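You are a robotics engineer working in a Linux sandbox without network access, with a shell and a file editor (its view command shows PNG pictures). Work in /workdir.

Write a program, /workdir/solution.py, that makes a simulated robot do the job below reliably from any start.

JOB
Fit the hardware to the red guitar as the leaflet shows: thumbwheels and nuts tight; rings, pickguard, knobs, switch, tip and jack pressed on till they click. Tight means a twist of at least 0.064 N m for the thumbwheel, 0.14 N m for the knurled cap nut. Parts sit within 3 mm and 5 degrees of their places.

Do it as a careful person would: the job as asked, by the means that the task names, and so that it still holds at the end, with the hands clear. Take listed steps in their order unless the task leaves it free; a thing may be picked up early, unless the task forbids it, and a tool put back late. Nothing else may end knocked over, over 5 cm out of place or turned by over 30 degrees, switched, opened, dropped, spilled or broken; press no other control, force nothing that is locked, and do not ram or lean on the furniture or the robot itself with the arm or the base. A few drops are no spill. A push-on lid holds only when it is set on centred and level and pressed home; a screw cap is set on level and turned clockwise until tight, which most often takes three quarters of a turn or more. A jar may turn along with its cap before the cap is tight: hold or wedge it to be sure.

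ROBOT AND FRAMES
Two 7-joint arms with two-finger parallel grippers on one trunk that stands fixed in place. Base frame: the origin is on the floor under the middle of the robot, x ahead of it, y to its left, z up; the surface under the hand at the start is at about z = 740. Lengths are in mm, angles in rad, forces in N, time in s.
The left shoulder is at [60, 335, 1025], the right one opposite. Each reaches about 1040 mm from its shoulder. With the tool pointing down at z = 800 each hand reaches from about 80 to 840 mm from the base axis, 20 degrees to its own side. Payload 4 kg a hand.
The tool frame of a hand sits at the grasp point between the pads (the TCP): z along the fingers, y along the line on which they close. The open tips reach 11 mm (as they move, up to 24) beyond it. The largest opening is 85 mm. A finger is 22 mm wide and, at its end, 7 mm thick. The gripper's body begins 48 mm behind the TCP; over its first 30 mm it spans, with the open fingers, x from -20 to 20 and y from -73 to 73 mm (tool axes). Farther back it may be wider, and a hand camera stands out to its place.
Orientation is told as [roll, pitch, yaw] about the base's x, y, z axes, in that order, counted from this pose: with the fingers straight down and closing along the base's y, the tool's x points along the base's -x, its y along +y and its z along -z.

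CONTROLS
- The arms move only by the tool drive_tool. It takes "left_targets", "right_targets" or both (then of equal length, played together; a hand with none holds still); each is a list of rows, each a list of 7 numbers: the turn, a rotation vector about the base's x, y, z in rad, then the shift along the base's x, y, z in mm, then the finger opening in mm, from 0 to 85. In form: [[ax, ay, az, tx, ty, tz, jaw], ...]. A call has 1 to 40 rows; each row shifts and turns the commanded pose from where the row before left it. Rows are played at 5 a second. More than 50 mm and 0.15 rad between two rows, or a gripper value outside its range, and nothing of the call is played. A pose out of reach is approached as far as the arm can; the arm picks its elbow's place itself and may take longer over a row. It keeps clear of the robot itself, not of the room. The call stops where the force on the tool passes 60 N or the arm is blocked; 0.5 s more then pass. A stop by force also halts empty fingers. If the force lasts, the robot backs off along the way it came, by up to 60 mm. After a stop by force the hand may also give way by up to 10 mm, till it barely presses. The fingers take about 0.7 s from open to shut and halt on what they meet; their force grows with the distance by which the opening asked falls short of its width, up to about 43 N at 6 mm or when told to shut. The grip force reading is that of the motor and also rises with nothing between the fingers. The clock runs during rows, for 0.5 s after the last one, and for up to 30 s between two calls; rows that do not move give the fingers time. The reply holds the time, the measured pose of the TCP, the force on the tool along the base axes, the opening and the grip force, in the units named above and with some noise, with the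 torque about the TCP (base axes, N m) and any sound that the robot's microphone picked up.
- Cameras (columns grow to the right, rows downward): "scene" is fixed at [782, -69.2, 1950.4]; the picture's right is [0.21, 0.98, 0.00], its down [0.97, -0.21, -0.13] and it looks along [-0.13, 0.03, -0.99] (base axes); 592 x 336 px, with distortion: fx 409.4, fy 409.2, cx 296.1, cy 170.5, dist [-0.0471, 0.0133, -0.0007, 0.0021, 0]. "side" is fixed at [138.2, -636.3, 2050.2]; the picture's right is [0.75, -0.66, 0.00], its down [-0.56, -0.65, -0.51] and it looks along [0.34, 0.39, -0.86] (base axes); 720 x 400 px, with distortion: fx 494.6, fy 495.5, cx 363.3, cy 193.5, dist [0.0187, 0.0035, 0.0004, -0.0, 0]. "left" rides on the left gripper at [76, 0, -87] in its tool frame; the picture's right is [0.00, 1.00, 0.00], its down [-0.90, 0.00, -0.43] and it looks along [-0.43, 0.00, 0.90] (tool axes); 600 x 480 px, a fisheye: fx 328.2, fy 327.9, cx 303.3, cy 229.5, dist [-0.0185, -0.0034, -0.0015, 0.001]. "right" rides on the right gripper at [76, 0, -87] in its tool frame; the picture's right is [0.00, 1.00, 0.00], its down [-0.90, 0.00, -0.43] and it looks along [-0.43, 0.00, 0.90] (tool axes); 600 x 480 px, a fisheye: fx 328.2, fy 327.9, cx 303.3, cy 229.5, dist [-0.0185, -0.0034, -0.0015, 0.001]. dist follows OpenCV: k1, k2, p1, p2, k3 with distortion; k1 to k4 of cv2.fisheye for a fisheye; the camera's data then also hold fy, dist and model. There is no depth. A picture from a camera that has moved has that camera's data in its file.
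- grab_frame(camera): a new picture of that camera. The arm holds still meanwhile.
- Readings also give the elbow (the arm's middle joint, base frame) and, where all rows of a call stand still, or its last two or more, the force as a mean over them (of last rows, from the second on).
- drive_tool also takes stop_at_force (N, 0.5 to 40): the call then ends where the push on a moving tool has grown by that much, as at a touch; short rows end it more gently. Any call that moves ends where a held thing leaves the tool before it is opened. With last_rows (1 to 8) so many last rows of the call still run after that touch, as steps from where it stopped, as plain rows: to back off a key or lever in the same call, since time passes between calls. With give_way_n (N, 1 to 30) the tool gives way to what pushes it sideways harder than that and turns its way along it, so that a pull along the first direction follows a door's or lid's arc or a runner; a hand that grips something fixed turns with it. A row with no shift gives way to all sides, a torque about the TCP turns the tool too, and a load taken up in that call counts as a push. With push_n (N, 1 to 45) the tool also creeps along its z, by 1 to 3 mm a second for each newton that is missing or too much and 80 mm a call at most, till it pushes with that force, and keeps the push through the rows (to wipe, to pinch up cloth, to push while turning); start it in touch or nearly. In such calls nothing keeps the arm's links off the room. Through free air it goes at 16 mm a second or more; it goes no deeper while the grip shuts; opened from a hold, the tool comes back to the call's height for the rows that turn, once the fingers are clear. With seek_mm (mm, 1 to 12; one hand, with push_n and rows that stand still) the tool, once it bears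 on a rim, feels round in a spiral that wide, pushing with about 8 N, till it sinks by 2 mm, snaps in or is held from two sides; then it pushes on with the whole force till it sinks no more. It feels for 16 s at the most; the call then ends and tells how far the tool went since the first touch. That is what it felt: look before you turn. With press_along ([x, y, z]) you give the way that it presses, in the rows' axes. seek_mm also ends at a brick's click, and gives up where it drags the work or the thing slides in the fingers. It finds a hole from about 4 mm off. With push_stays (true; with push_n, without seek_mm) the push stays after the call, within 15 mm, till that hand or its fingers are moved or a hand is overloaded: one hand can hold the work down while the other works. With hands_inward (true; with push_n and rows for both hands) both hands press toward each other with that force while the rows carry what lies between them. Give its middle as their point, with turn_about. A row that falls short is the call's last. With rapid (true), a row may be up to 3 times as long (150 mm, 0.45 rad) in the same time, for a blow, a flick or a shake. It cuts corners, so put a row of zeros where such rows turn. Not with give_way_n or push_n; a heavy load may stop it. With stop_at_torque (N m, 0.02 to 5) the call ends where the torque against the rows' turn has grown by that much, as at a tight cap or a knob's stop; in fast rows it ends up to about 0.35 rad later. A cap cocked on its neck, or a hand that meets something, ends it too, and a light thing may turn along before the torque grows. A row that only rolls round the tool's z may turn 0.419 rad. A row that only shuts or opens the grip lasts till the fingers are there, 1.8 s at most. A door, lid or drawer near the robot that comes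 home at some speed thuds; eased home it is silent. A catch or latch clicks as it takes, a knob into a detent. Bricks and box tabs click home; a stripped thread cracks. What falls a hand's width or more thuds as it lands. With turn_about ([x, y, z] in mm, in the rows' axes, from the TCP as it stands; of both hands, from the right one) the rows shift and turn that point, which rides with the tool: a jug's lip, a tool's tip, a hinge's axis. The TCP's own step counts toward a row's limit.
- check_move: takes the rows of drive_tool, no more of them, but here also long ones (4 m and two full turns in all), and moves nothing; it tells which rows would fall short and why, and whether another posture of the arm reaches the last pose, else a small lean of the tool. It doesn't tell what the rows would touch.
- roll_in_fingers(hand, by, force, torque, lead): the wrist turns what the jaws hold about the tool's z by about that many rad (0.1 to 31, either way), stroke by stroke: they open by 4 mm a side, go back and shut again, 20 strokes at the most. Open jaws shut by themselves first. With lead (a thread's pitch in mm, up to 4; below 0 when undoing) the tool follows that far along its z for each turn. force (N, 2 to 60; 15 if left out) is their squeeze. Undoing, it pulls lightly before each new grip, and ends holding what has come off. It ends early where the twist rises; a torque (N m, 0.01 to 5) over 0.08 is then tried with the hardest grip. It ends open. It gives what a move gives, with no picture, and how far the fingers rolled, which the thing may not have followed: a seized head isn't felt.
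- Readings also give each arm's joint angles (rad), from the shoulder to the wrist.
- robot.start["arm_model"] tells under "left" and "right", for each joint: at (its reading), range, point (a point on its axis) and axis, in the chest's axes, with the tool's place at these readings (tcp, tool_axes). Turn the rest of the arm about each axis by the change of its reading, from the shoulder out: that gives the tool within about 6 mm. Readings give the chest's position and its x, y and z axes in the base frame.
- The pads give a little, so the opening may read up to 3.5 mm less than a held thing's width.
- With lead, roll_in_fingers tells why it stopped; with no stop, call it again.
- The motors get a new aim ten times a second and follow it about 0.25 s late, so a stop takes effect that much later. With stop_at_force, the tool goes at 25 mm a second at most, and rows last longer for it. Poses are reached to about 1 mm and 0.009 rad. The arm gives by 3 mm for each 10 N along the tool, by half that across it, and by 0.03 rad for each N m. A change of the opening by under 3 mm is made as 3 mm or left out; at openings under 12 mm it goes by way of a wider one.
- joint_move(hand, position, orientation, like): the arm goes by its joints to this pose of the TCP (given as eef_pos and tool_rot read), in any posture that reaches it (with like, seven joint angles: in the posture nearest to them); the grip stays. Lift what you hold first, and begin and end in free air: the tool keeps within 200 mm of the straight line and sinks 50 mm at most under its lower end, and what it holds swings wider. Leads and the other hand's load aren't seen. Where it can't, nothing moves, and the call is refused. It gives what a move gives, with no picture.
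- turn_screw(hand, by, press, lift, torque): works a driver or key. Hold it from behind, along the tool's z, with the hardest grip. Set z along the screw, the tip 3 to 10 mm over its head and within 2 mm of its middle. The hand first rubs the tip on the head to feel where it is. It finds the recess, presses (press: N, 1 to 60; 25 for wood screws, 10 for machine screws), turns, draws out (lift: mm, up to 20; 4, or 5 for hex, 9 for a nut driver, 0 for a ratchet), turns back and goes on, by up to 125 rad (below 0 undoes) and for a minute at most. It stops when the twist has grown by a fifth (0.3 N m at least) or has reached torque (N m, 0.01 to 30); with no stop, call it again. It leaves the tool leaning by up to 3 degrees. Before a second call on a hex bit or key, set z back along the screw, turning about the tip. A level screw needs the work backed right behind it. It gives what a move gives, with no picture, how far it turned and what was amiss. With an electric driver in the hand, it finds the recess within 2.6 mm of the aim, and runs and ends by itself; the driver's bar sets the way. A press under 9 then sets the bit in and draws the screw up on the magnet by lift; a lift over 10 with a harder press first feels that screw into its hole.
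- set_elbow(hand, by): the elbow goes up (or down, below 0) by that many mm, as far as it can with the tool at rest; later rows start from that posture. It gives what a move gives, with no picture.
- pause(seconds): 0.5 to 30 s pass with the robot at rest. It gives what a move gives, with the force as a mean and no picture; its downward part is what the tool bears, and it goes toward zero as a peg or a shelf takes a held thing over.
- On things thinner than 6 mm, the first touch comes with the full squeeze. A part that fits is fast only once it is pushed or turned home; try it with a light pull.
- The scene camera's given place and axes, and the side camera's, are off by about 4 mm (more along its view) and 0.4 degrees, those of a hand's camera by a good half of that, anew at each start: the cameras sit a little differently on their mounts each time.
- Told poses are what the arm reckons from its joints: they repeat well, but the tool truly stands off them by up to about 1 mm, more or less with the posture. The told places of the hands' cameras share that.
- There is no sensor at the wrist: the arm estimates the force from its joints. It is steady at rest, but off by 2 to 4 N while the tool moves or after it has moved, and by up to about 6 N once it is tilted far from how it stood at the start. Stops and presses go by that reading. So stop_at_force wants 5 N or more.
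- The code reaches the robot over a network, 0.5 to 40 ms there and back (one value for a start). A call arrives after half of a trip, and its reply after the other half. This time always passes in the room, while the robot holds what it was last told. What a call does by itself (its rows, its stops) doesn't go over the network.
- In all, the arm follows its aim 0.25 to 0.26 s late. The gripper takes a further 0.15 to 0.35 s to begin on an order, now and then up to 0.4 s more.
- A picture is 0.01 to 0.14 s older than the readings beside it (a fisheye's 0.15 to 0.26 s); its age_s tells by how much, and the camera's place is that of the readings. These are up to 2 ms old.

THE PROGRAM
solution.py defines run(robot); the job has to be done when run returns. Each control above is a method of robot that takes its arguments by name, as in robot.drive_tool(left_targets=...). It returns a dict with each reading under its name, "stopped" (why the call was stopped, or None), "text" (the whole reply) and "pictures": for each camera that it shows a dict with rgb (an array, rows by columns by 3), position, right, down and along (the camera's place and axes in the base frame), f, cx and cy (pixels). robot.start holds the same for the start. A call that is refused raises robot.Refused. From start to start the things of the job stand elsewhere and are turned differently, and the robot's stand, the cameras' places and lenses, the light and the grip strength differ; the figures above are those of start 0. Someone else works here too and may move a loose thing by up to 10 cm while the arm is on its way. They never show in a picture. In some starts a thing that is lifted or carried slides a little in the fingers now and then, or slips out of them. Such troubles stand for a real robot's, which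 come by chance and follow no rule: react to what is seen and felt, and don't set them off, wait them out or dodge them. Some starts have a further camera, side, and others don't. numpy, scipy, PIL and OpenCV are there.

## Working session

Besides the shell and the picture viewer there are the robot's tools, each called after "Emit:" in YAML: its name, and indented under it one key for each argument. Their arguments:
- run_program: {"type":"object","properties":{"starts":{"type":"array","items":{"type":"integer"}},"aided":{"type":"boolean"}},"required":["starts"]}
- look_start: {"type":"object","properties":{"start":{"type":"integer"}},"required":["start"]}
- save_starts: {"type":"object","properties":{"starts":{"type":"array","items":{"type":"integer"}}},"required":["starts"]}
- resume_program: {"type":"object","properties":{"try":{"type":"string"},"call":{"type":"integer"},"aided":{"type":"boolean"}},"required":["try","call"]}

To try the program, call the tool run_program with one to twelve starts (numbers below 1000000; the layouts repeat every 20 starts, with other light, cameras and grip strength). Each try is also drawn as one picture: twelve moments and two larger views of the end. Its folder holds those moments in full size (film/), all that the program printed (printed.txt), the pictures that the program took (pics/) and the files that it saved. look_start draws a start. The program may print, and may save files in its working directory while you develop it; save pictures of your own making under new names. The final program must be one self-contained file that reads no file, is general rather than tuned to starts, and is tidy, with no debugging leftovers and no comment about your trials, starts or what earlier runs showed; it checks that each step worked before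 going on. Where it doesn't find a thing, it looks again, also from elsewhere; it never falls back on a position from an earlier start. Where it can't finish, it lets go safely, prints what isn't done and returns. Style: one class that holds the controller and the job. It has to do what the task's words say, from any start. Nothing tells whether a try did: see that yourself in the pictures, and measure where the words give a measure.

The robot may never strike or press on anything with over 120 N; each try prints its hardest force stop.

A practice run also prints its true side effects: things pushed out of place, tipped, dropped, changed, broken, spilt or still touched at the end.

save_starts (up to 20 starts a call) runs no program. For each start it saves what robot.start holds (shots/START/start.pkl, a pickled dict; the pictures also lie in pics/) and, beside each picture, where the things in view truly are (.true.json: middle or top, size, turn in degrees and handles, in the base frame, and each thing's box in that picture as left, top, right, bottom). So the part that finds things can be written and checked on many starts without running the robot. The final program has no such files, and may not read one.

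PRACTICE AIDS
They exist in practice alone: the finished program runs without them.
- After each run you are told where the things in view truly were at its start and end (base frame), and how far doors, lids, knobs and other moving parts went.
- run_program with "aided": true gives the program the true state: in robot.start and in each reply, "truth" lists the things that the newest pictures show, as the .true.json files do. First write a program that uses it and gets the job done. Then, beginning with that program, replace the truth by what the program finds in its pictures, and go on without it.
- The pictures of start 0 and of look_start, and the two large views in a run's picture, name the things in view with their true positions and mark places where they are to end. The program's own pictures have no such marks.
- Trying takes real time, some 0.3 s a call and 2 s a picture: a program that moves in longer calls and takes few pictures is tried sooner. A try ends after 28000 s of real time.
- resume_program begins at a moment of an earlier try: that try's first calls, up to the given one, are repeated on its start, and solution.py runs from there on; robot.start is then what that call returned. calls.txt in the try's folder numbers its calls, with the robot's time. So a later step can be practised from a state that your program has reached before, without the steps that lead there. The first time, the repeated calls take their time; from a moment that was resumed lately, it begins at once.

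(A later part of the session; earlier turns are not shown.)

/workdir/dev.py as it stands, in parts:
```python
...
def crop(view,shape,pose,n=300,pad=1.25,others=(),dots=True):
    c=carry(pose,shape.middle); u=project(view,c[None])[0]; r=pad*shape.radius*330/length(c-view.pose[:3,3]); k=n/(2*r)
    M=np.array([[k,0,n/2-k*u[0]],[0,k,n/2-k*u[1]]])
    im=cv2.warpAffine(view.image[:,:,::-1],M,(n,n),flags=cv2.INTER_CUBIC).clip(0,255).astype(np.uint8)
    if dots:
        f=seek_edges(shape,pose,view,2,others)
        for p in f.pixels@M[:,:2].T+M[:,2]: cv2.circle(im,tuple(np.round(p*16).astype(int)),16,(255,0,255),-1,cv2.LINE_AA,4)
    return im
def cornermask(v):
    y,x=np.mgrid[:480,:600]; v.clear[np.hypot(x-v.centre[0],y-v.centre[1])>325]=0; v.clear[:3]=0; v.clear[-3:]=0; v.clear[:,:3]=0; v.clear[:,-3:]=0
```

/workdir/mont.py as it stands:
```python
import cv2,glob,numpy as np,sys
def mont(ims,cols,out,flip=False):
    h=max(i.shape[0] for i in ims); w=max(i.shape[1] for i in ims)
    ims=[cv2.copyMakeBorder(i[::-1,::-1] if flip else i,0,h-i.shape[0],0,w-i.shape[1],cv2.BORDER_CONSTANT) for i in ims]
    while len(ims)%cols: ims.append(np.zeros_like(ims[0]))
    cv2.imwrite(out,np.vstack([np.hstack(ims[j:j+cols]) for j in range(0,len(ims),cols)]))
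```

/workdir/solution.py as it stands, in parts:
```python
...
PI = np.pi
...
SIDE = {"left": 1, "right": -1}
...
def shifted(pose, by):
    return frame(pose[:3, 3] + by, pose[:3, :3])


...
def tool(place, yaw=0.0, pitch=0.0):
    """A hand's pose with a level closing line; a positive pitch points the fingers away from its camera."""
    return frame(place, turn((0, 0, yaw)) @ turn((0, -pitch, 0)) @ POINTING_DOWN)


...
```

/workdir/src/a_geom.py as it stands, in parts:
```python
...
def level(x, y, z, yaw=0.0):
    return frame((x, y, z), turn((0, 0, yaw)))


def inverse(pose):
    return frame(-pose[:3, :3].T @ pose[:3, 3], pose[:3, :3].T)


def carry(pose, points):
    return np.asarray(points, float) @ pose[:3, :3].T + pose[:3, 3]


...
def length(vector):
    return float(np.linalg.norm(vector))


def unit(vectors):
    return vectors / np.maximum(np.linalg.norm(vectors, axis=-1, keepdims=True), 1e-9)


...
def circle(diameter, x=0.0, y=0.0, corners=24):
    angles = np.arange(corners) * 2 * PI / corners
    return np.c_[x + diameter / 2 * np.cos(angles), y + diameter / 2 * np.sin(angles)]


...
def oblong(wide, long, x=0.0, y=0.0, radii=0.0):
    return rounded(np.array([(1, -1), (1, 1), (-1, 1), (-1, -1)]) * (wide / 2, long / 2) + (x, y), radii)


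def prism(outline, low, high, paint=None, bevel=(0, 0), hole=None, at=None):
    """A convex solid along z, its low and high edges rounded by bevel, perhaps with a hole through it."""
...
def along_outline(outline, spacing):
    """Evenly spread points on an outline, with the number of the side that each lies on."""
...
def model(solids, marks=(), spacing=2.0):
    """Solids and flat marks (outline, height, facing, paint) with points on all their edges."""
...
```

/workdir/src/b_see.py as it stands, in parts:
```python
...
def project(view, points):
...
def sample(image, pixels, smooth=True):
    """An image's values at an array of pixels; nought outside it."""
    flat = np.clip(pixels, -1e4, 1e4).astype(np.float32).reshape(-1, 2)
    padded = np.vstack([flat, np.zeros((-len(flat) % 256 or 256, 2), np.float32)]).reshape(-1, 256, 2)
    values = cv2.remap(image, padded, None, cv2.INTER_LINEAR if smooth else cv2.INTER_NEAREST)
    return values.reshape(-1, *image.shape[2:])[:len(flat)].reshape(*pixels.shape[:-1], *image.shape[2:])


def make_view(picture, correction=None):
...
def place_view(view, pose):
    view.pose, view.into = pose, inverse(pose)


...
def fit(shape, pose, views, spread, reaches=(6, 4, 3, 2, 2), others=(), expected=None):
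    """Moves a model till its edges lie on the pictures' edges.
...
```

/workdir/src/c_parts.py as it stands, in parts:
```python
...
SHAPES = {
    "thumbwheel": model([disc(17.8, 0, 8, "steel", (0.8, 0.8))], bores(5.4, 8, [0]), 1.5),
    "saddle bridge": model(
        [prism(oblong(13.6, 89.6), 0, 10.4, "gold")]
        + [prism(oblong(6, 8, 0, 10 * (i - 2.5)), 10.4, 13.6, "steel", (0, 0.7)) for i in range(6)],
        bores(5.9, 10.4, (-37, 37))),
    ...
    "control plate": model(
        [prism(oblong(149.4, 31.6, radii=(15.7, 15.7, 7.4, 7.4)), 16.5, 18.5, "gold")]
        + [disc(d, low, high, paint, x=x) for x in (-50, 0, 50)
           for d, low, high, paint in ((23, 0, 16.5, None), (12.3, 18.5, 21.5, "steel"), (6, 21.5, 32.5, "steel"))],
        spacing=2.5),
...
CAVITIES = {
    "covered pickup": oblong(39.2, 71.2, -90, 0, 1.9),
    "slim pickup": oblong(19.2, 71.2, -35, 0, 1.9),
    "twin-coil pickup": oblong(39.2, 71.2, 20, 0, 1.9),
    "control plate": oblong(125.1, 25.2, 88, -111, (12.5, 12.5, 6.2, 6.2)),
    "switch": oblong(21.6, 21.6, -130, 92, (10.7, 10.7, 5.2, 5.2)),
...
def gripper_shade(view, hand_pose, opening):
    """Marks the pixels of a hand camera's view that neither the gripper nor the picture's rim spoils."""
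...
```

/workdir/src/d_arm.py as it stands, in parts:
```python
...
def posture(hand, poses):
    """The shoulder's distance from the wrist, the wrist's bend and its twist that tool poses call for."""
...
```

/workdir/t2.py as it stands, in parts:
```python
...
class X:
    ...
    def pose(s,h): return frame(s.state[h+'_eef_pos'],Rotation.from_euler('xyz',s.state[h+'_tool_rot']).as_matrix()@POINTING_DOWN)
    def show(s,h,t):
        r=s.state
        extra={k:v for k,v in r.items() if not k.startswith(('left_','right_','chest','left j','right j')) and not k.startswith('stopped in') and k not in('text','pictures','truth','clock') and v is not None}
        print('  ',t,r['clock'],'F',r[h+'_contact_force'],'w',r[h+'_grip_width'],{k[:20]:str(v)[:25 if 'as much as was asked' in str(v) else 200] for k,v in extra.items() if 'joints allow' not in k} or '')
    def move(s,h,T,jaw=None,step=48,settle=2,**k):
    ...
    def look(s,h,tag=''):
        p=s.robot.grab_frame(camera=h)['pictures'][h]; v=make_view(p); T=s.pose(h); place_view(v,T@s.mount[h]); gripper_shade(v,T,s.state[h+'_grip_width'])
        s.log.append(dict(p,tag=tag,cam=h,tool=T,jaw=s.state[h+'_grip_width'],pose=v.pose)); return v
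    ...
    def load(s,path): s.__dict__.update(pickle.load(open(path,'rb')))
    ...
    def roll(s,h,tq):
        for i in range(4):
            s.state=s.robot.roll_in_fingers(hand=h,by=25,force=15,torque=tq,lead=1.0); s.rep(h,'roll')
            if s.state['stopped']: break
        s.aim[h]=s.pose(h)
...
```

View /workdir/v/a.png

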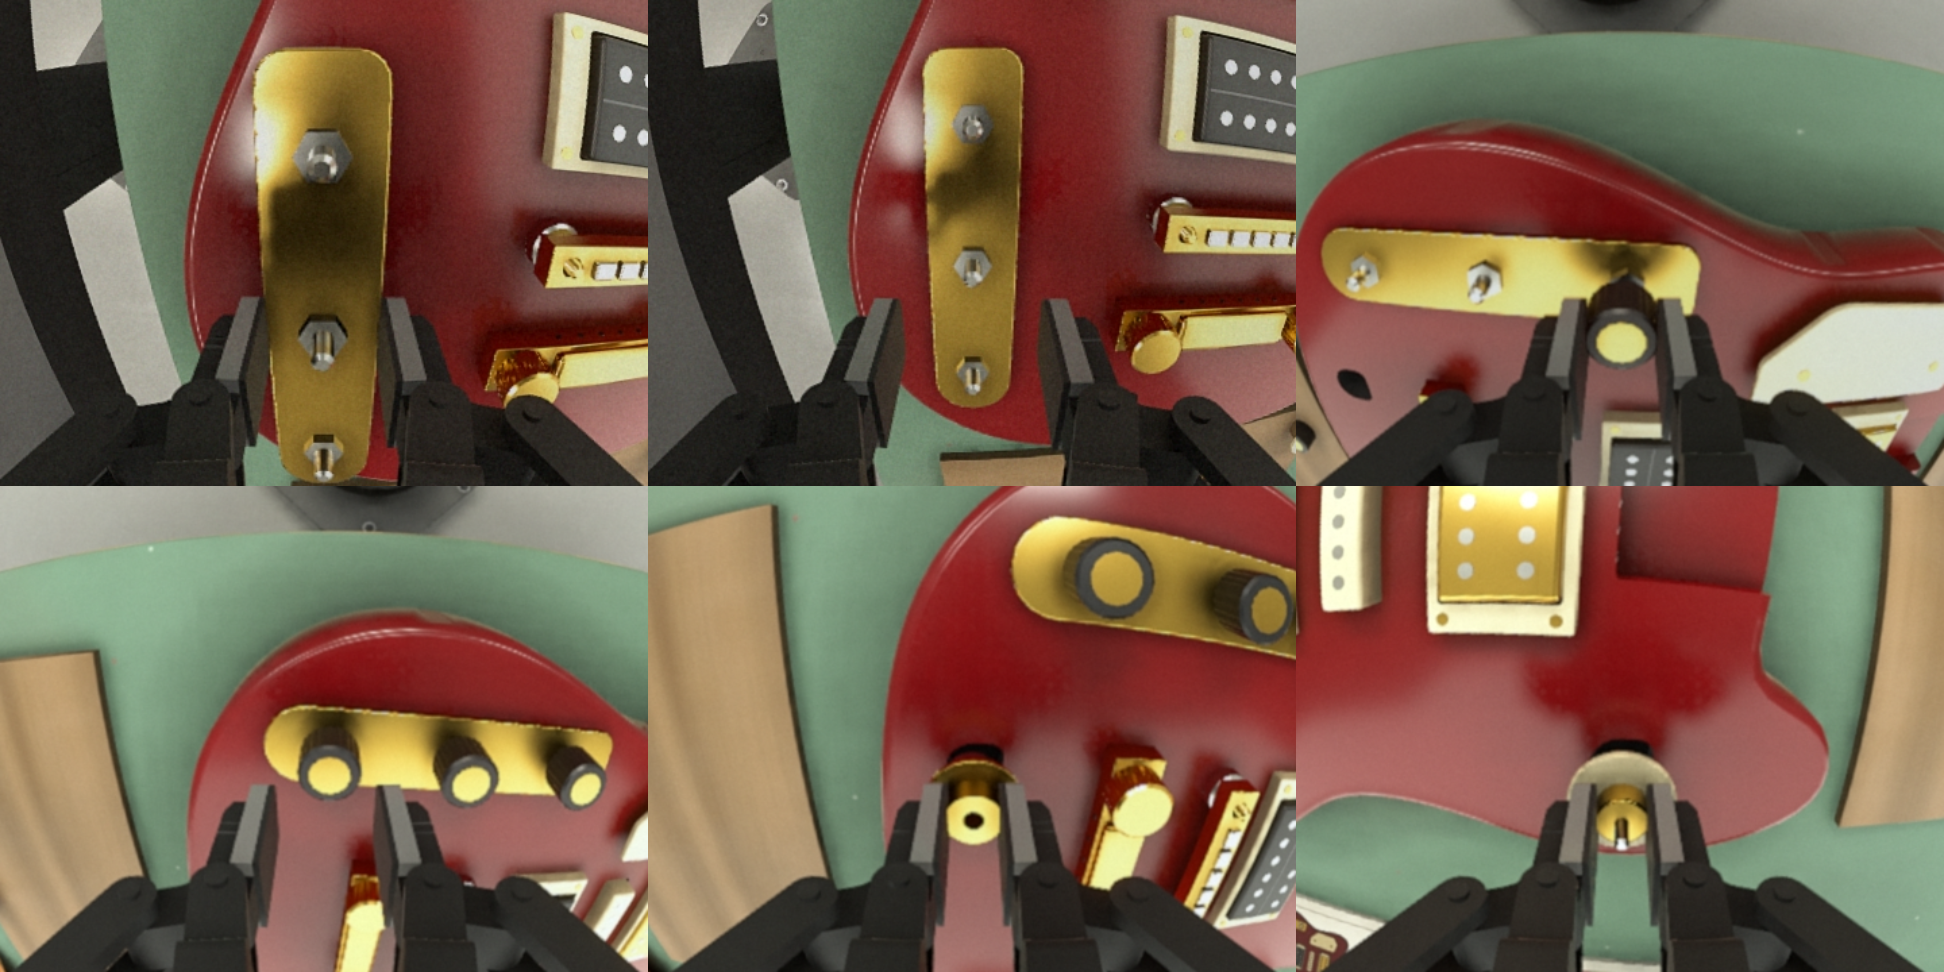

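View /workdir/runs/016_start13/film.png

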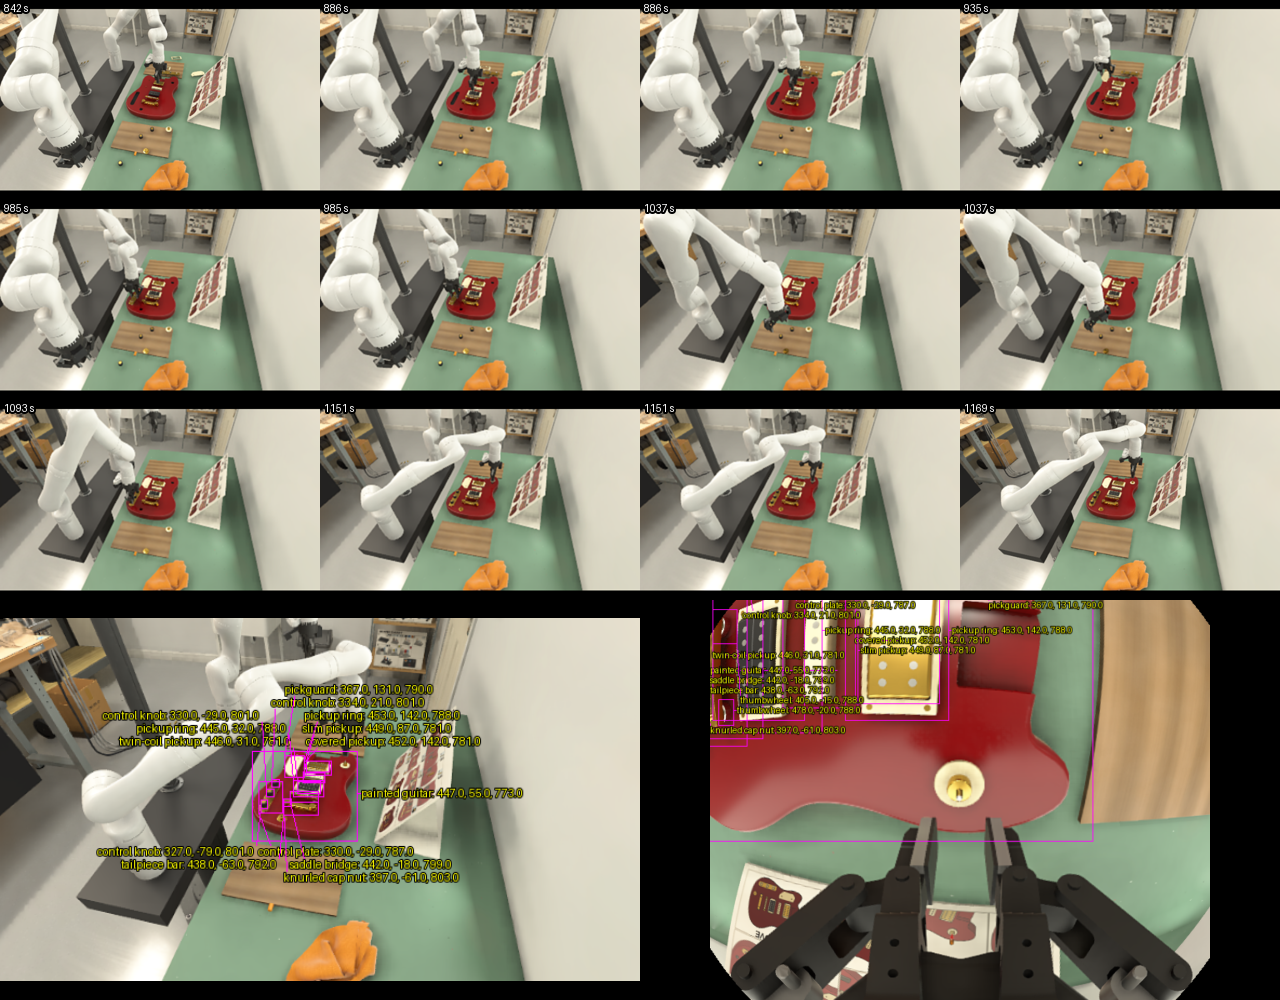

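```bash
cd /workdir && cat > cal6.py <<'EOF'
from dev import *
L=pickle.load(open('runs/006_start13/log.pkl','rb')); C=pickle.load(open('corr13.pkl','rb'))
print([(i,l['tag']) for i,l in enumerate(L)])
G=level(448,55,784,np.radians(-94))@level(4.06,-.48,0,.0083)
def view(l):
    v=make_view(l,C[l['cam']]); cornermask(v); return v
ims=[]
cav=model([],[(CAVITIES['control plate'],0,1,None)])
for i,l in enumerate(L):
    if l['tag'] in('spin','guitar'):
        v=view(l); u=project(v,carry(G,[[88,-111,0]]))[0]; d=length(carry(G,[88,-111,0])-v.pose[:3,3])
        if 80<u[0]<520 and 60<u[1]<300 and d<230:
            c=carry(G,[88,-111,0]); r=80*330/d; n=480; k=n/(2*r); M=np.array([[k,0,n/2-k*u[0]],[0,k,n/2-k*u[1]]])
            im=cv2.warpAffine(v.image[:,:,::-1]*2.2,M,(n,n),flags=cv2.INTER_CUBIC).clip(0,255).astype(np.uint8)
            for z,col in ((-14,(255,0,255)),(-18,(0,255,0))):
                o=along_outline(CAVITIES['control plate'],8)[0]
                for p in project(v,carry(G,np.c_[o,np.full(len(o),z)]))@M[:,:2].T+M[:,2]: cv2.circle(im,tuple(np.round(p*16).astype(int)),16,col,-1,cv2.LINE_AA,4)
            ims.append(im)
ims=ims[:4]
P=level(511.1,317.7,748,0); sh=SHAPES['control plate']; c=[]
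for i,l in enumerate(L):
    v=view(l); d=v.pose[:3,3]-P[:3,3]; u=project(v,P[None,:3,3])[0]
    if 60<u[0]<540 and 40<u[1]<300 and length(d)<300: c.append((d[2]/length(d),i))
for _,i in sorted(c)[:4]: ims.append(crop(view(L[i]),sh,P,480,1.05,dots=False))
print(sorted(c)[:4])
mont(ims,4,'v/a.png')
EOF
python cal6.py
```

```text
[(0, 'spin'), (1, 'spin'), (2, 'spin'), (3, 'spin'), (4, 'spin'), (5, 'guitar'), (6, 'guitar'), (7, 'guitar'), (8, 'guitar'), (9, 'guitar'), (10, 'guitar'), (11, 'guitar'), (12, 'guitar'), (13, 'jaw'), (14, 'jaw'), (15, 'jaw'), (16, 'jaw'), (17, 'jaw'), (18, 'jaw'), (19, 'jaw'), (20, 'switch'), (21, 'switch'), (22, 'switch'), (23, 'switch'), (24, 'jack'), (25, 'jack'), (26, 'jack'), (27, 'jack'), (28, 'tip'), (29, 'tip'), (30, 'tip'), (31, 'tip'), (32, 'nut'), (33, 'nut'), (34, 'nut'), (35, 'nut'), (36, 'wheel'), (37, 'wheel'), (38, 'wheel'), (39, 'wheel'), (40, 'knob'), (41, 'knob'), (42, 'knob'), (43, 'knob'), (44, 'bridge'), (45, 'bridge'), (46, 'bridge'), (47, 'bridge'), (48, 'tail'), (49, 'tail'), (50, 'tail'), (51, 'tail'), (52, 'spin'), (53, 'spin'), (54, 'spin'), (55, 'spin'), (56, 'spin'), (57, 'guitar'), (58, 'guitar'), (59, 'guitar'), (60, 'guitar'), (61, 'guitar'), (62, 'guitar'), (63, 'guitar'), (64, 'guitar'), (65, 'jaw'), (66, 'jaw'), (67, 'jaw'), (68, 'jaw'), (69, 'jaw'), (70, 'jaw'), (71, 'jaw'), (72, 'plate'), (73, 'plate'), (74, 'plate'), (75, 'plate'), (76, 'covered'), (77, 'covered'), (78, 'covered'), (79, 'covered'), (80, 'guard'), (81, 'guard'), (82, 'guard'), (83, 'guard'), (84, 'ring'), (85, 'ring'), (86, 'ring'), (87, 'ring'), (88, 'slim'), (89, 'slim'), (90, 'slim'), (91, 'slim'), (92, 'twin'), (93, 'twin'), (94, 'twin'), (95, 'twin')]
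[(np.float64(0.785727078814443), 69), (np.float64(0.785727078814443), 70), (np.float64(0.7857276300796717), 66), (np.float64(0.7857276300796717), 67)]
```

View /workdir/v/a.png

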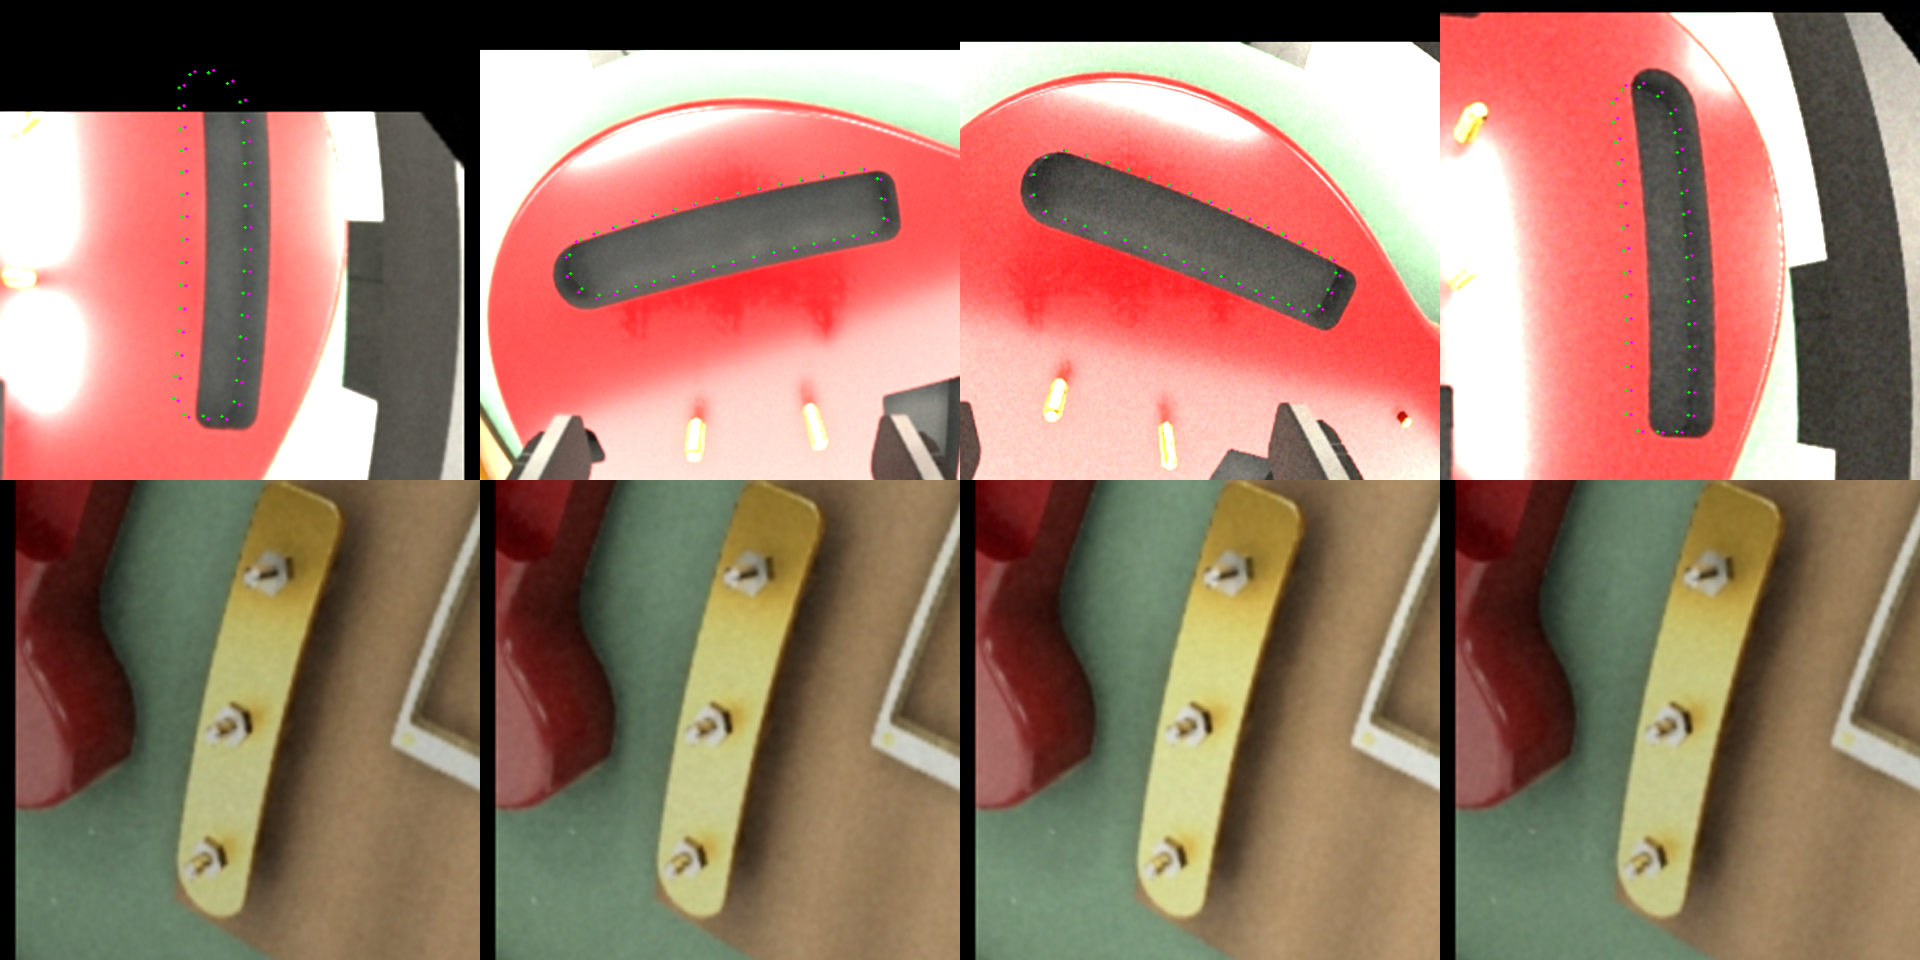

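```bash
cd /workdir && cat > cal6.py <<'EOF'
from dev import *
L=pickle.load(open('runs/006_start13/log.pkl','rb')); C=pickle.load(open('corr13.pkl','rb'))
G=level(448,55,784,np.radians(-94))@level(4.06,-.48,0,.0083)
def view(l):
    v=make_view(l,C[l['cam']]); cornermask(v); v.clear[268:,:215]=0; v.clear[268:,385:]=0; v.clear[405:]=0; return v
V=[view(l) for l in L if l['tag'] in('spin','guitar')]
zs=np.arange(-24,-8,1.)
for name in ('control plate','twin-coil pickup'):
    o,side=along_outline(CAVITIES[name],2); w=unit(np.roll(CAVITIES[name],-1,0)-CAVITIES[name])[side]; n=np.c_[-w[:,1],w[:,0]]
    acc=np.zeros(len(zs)); cnt=0
    for v in V:
        eye=carry(inverse(G),v.pose[:3,3]); d=eye[:2]-o; slope=np.sum(d*n,1)/eye[2]
        ok=(slope>0.35)&(slope<0.9)&(np.linalg.norm(d,axis=1)<200)
        if ok.sum()<5: continue
        P=np.array([project(v,carry(G,np.c_[o[ok],np.full(ok.sum(),z)])) for z in zs]); good=(sample(v.clear,P,False)>0).all(0)
        acc+=sample(v.image,P)[:,good].mean(2).sum(1); cnt+=good.sum()
    print(name,cnt,dict(zip(zs[1:]-.5,np.diff(acc/cnt).round(2))))
EOF
python cal6.py | sed 's/np.float64//g'
```

```text
control plate 372 {(-23.5): (-0.85), (-22.5): (-0.79), (-21.5): (-0.99), (-20.5): (-1.16), (-19.5): (-1.49), (-18.5): (-1.63), (-17.5): (-1.28), (-16.5): (-0.64), (-15.5): (-0.17), (-14.5): (-0.09), (-13.5): (-0.2), (-12.5): (-0.18), (-11.5): (0.04), (-10.5): (0.16), (-9.5): (0.26)}
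twin-coil pickup 642 {(-23.5): (-0.61), (-22.5): (-0.63), (-21.5): (-0.8), (-20.5): (-1.29), (-19.5): (-2.53), (-18.5): (-3.61), (-17.5): (-3.35), (-16.5): (-2.0), (-15.5): (-0.92), (-14.5): (-0.31), (-13.5): (0.02), (-12.5): (0.06), (-11.5): (0.14), (-10.5): (0.2), (-9.5): (0.17)}
```

```bash
cd /workdir && cat > t3.py <<'EOF'
def job(s,park,r):
    s.load('/workdir/runs/016_start13/s24.pkl'); h='right'
    s.move(h,s.aim[h],settle=3); s.aim[h]=s.pose(h)
    s.move(h,tool([330,-150,900],0.6),50); s.move(h,tool([328,-150,900],PI/2-0.2,0.5))
    for y,z,p in ((-110,850,.7),(-90,828,.75)):
        T=tool([328,y,z],PI/2-0.2,p); print(posture(h,T)); s.move(h,T,step=10,settle=3,stop_at_force=10); s.show(h,'low'); s.look(h,'low')
EOF
cat src/[a-d]*.py t2.py t3.py > solution.py; python - <<'EOF'
exec(open('/workdir/dev.py').read()); exec(open('/workdir/src/d_arm.py').read())
for yaw in (PI/2-0.2,1.2,0.9): print(yaw,posture('right',tool([328,-90,828],yaw,.75)))
EOF
```

```text
1.3707963267948966 (np.float64(231.18254854916572), np.float64(0.3991763025751684), np.float64(2.55565957300641))
1.2 (np.float64(199.75117844874285), np.float64(0.616986218790949), np.float64(2.3801165932800417))
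0.9 (np.float64(161.11382572811127), np.float64(1.0807060809933553), np.float64(2.5059281989989306))
```

```bash
cd /workdir && cat > t3.py <<'EOF'
def job(s,park,r):
    s.load('/workdir/runs/016_start13/s24.pkl'); h='right'
    s.move(h,s.aim[h],settle=3); s.aim[h]=s.pose(h)
    s.move(h,tool([400,-150,900],-1.5),50); s.move(h,tool([350,-130,900],-3.9,0.0)); s.move(h,tool([350,-130,900],-3.9,0.5))
    for x,y,z,p in ((340,-120,850,.7),(325,-100,835,.8)):
        T=tool([x,y,z],-3.9,p); print(posture(h,T)); s.move(h,T,step=10,settle=3,stop_at_force=12); s.show(h,'low'); s.look(h,'low')
EOF
cat src/[a-d]*.py t2.py t3.py > solution.py; python - <<'EOF'
exec(open('/workdir/dev.py').read()); exec(open('/workdir/src/d_arm.py').read())
for p in (0,.5,.8): print(posture('right',tool([325,-100,835],-3.9,p)))
EOF
```

```text
(np.float64(373.8050962734457), np.float64(0.688998188162035), np.float64(5.196049077881323))
(np.float64(404.0450272924303), np.float64(0.7410868248677602), np.float64(4.342999528346846))
(np.float64(434.80292411635105), np.float64(0.9079791665253857), np.float64(4.0885516428301685))
```

Emit:
resume_program:
  try: "016_start13"
  call: 477

```text
start 13: the program ran to its end; ended at 1185 s after 8 calls; force stops 0; side effects: none; picture: runs/017_start13/film.png
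truly, at the start (base frame, mm): painted guitar middle [448.0, 55.0, 773.0], turned -94.0 degrees; covered pickup middle [410.0, 488.0, 763.0], turned -176.0 degrees; twin-coil pickup middle [360.0, 602.0, 755.0], turned -92.0 degrees; slim pickup middle [329.0, 348.0, 763.0], turned 127.0 degrees; control plate middle [511.0, 318.0, 764.0], turned 0.0 degrees; saddle bridge middle [415.0, -223.0, 755.0], turned -108.0 degrees; tailpiece bar middle [683.0, -281.0, 748.0], turned -62.0 degrees; pickup ring middle [527.0, 583.0, 744.0], turned 106.0 degrees; pickup ring middle [454.0, 392.0, 752.0], turned -90.0 degrees; control knob middle [439.0, -285.0, 756.0], turned -90.0 degrees; control knob middle [380.0, -449.0, 748.0], turned 31.0 degrees; control knob middle [489.0, -227.0, 756.0], turned -90.0 degrees; pickguard middle [724.0, 374.0, 746.0], turned -155.0 degrees; thumbwheel middle [473.0, -450.0, 744.0], turned 76.0 degrees; knurled cap nut middle [551.0, -296.0, 755.0], turned -90.0 degrees; thumbwheel middle [320.0, -242.0, 752.0], turned 129.0 degrees
truly, at the end (base frame, mm): painted guitar middle [447.0, 55.0, 773.0], turned -94.0 degrees; covered pickup middle [452.0, 142.0, 781.0], turned 86.0 degrees; twin-coil pickup middle [446.0, 31.0, 781.0], turned 86.0 degrees; slim pickup middle [449.0, 87.0, 781.0], turned 85.0 degrees; control plate middle [330.0, -29.0, 787.0], turned -94.0 degrees; saddle bridge middle [442.0, -18.0, 799.0], turned -94.0 degrees; tailpiece bar middle [438.0, -63.0, 792.0], turned 86.0 degrees; pickup ring middle [445.0, 32.0, 788.0], turned -94.0 degrees; pickup ring middle [453.0, 142.0, 788.0], turned -94.0 degrees; control knob middle [330.0, -29.0, 801.0], turned -56.0 degrees; control knob middle [334.0,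 21.0, 801.0], turned 66.0 degrees; control knob middle [327.0, -79.0, 801.0], turned -61.0 degrees; pickguard middle [367.0, 131.0, 790.0], turned -93.0 degrees; thumbwheel middle [478.0, -20.0, 788.0], turned 117.0 degrees; knurled cap nut middle [397.0, -61.0, 803.0], turned -76.0 degrees; thumbwheel middle [405.0, -15.0, 788.0], turned 159.0 degrees
(np.float64(436.2077011850011), np.float64(0.9349443667284372), np.float64(4.13726477871411))
   low 1182.7 F [-0.1, -1.7, -1.6] w 50.4 
(np.float64(434.80292411635105), np.float64(0.9079791665253857), np.float64(4.0885516428301685))
   low 1185.0 F [-1.7, -2.6, -2.3] w 50.4
```

```bash
cd /workdir && cat > cal6.py <<'EOF'
from dev import *
log=pickle.load(open('runs/017_start13/log.pkl','rb'))
mont([cv2.resize(l['rgb'][60:330,130:470,::-1],None,fx=2.9,fy=2.9,interpolation=cv2.INTER_CUBIC) for l in log],2,'v/a.png')
EOF
python cal6.py
```

```text
(no output)
```

View /workdir/v/a.png

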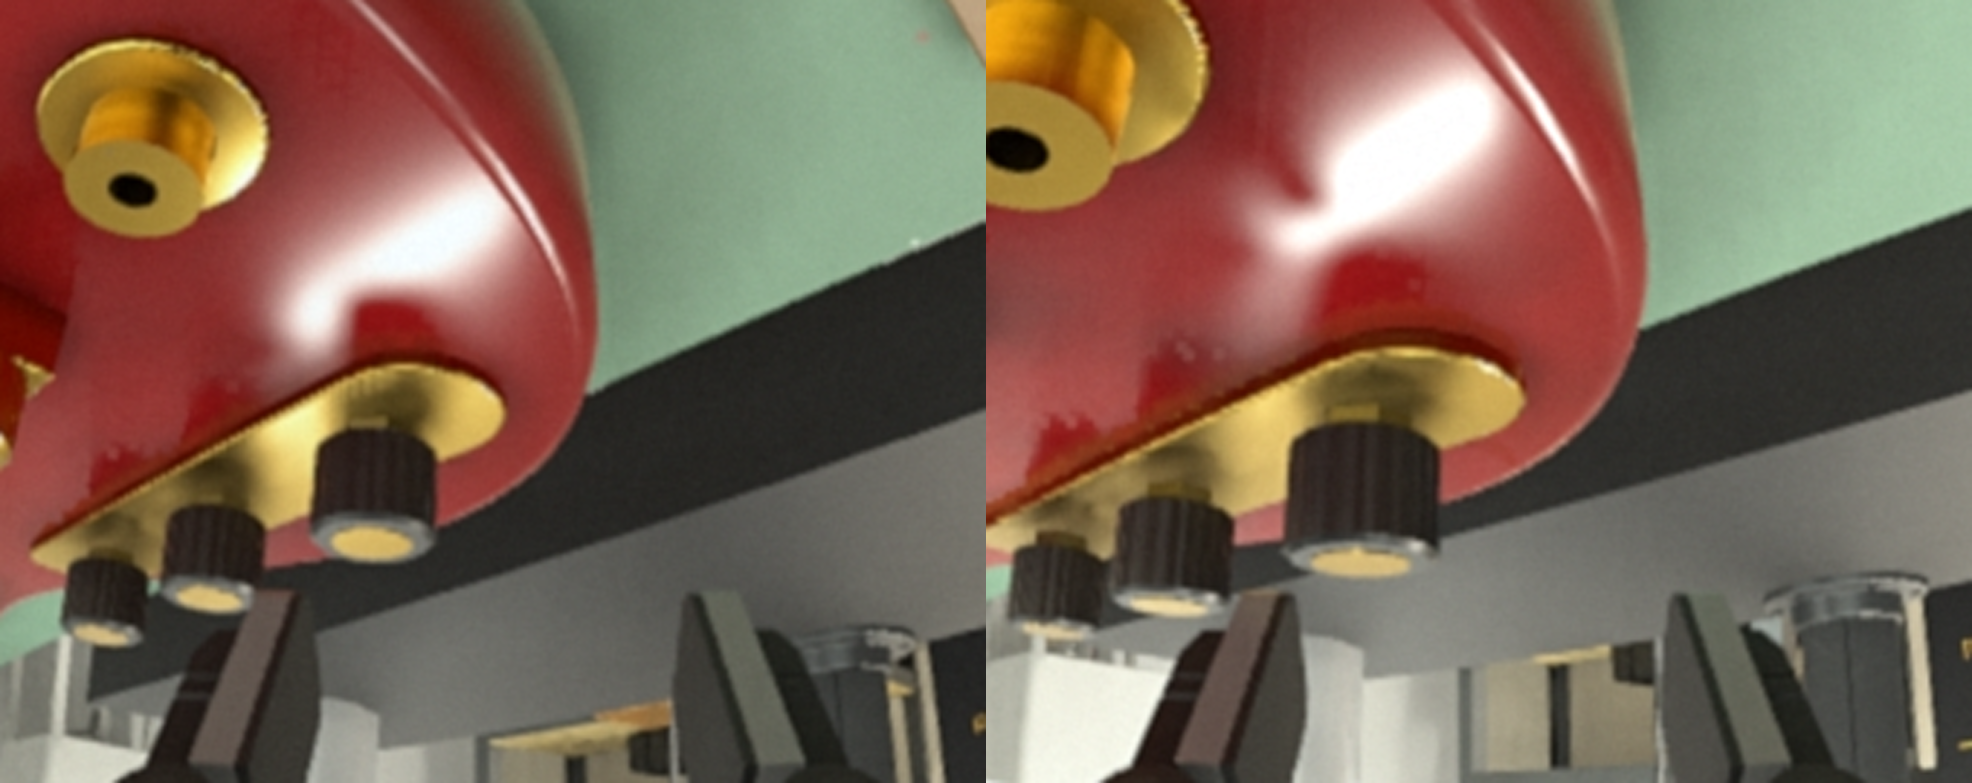

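```bash
cd /workdir && cat > cal6.py <<'EOF'
from dev import *
log=pickle.load(open('runs/017_start13/log.pkl','rb')); l16=pickle.load(open('runs/016_start13/log.pkl','rb'))
def view(l):
    v=make_view(l); place_view(v,l['pose']); gripper_shade(v,l['tool'],l['jaw']); return v
G=l16[14]['G']; V=[view(l) for l in log+[l16[15]]]
m=model([],[(oblong(149.4,31.6,radii=(15.7,15.7,7.4,7.4)),0,1,None)])
kn=[(SHAPES['control knob'],G@level(87.5+x,-111.5,8)) for x in (-50,0,50)]
for z in (3,4.5):
    P,q=fit(m,G@level(87.5,-111,z),V,[.003,.003,.02,2,2,2],(3,2,2,2),kn); print(P[:3,3],q)
for k,p in kn:
    P2,q=fit(k,p,V,[.003,.003,.02,2,2,2],(4,3,2,2,2)); print('knob',P2[:3,3],q)
m2=model([prism(oblong(149.4,31.6,radii=(15.7,15.7,7.4,7.4)),-3,0,'gold')])
ims=[crop(v,m2,P,900,0.9) for v in V[:2]]
mont(ims,2,'v/a.png')
EOF
python cal6.py
```

```text
[330.51728363 -28.91595647 787.1307256 ] 0.729920297189293
[330.52817838 -28.97372721 787.16132616] 0.7271705112057912
knob [334.01717079  20.82837956 792.10940593] 0.6792887073323761
knob [330.55664187 -28.99459249 792.16480713] 0.7249244274731268
knob [327.07145975 -78.80623101 792.30682419] 0.6871532168501818
```

View /workdir/v/a.png

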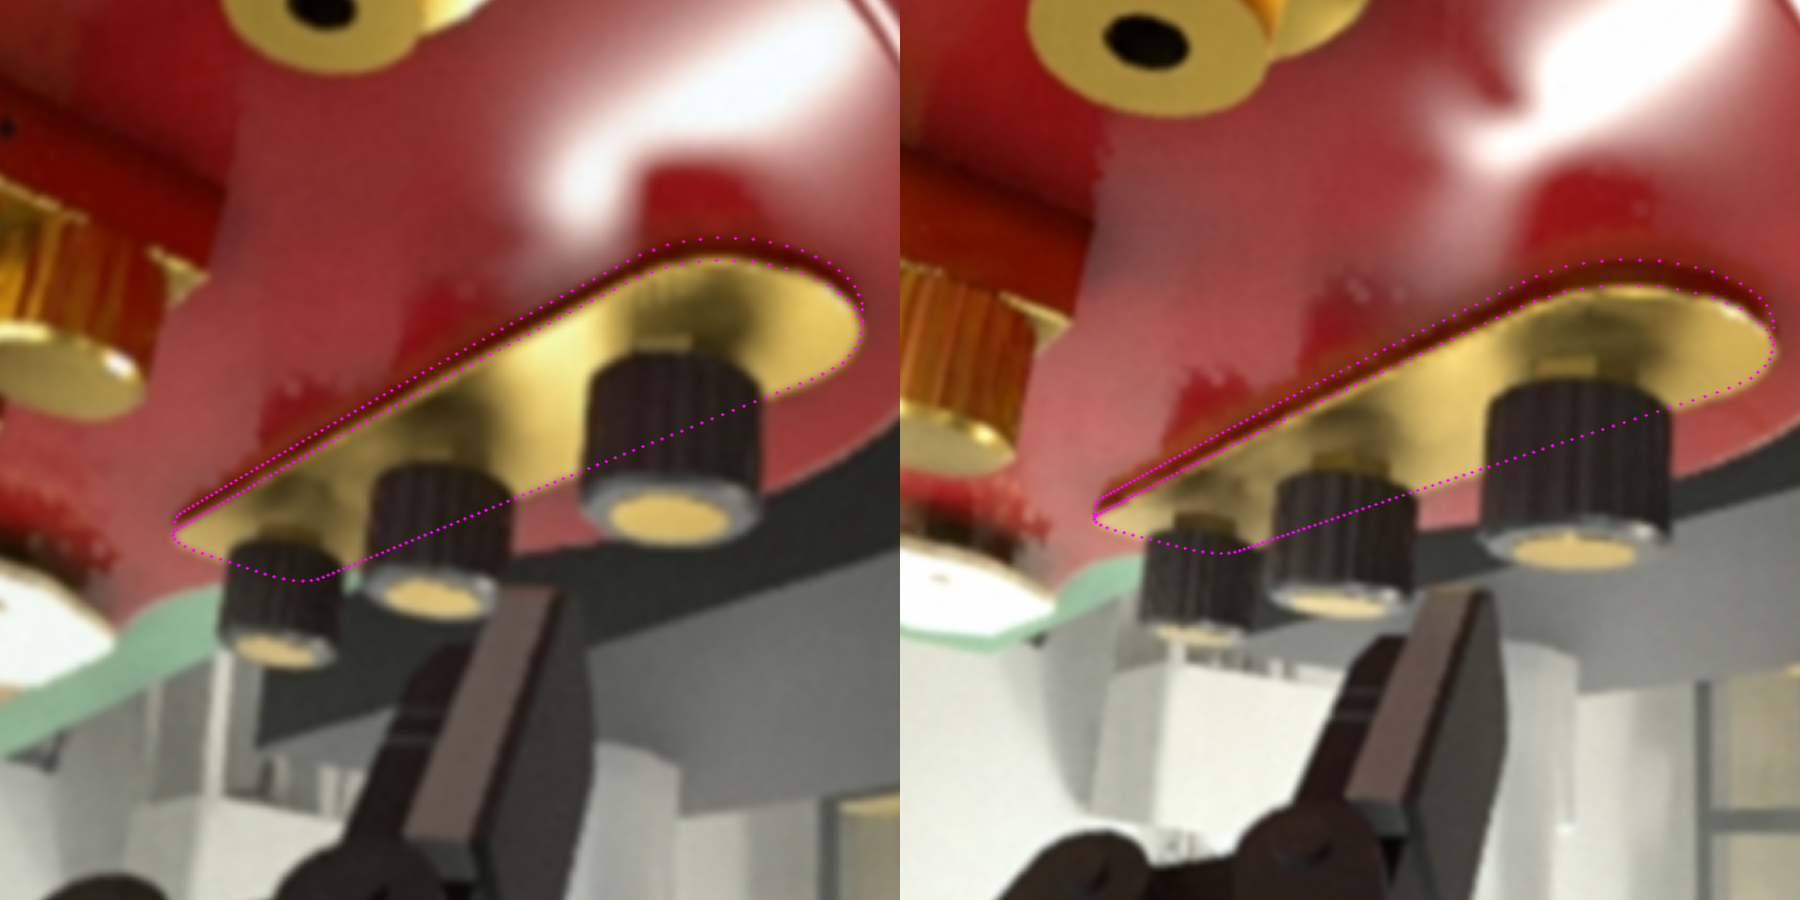

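```bash
cd /workdir
python - <<'EOF'
s=open('src/c_parts.py').read()
s=s.replace("(15.7, 15.7, 7.4, 7.4)), 16.5, 18.5,","(15.7, 15.7, 7.4, 7.4)), 14, 17,").replace("((23, 0, 16.5, None), (12.3, 18.5, 21.5, \"steel\"), (6, 21.5, 32.5, \"steel\"))","((23, 0, 14, None), (12.3, 17, 20, \"steel\"), (6, 20, 32.5, \"steel\"))")
open('src/c_parts.py','w').write(s)
EOF
cat > t3.py <<'EOF'
def job(s,park,r):
    g=[t for t in s.robot.start['truth'] if 'guitar' in t['name']][0]['centre']; gx,gy=g[:2]
    pickle.dump(s.robot.start['truth'],open('truth.pkl','wb'))
    for h in SIDE: s.look(h,'start')
    s.move('left',park['left'])
    for h in ('right','left'):
        d=SIDE[h]
        for x,y in ((450,d*40),(600,d*40)):
            s.move(h,tool([x,y,980]),settle=3); s.look(h,'mid')
        for dx,dy,p in ((130,330,.25),(0,330,0),(-130,330,0),(-130,500,0),(0,500,0),(130,500,.25)):
            T=tool([gx+dx,gy+d*dy,930],0,p)
            while posture(h,T)[0]>715: T=shifted(T,-10*unit(np.r_[T[:2,3]-(60,335*d),0]))
            s.move(h,T,settle=3); s.look(h,'side')
            if s.state['stopped']: print(s.state['stopped'])
        s.move(h,park[h],settle=0)
EOF
cat src/[a-d]*.py t2.py t3.py > solution.py
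```

```text
(no output)
```

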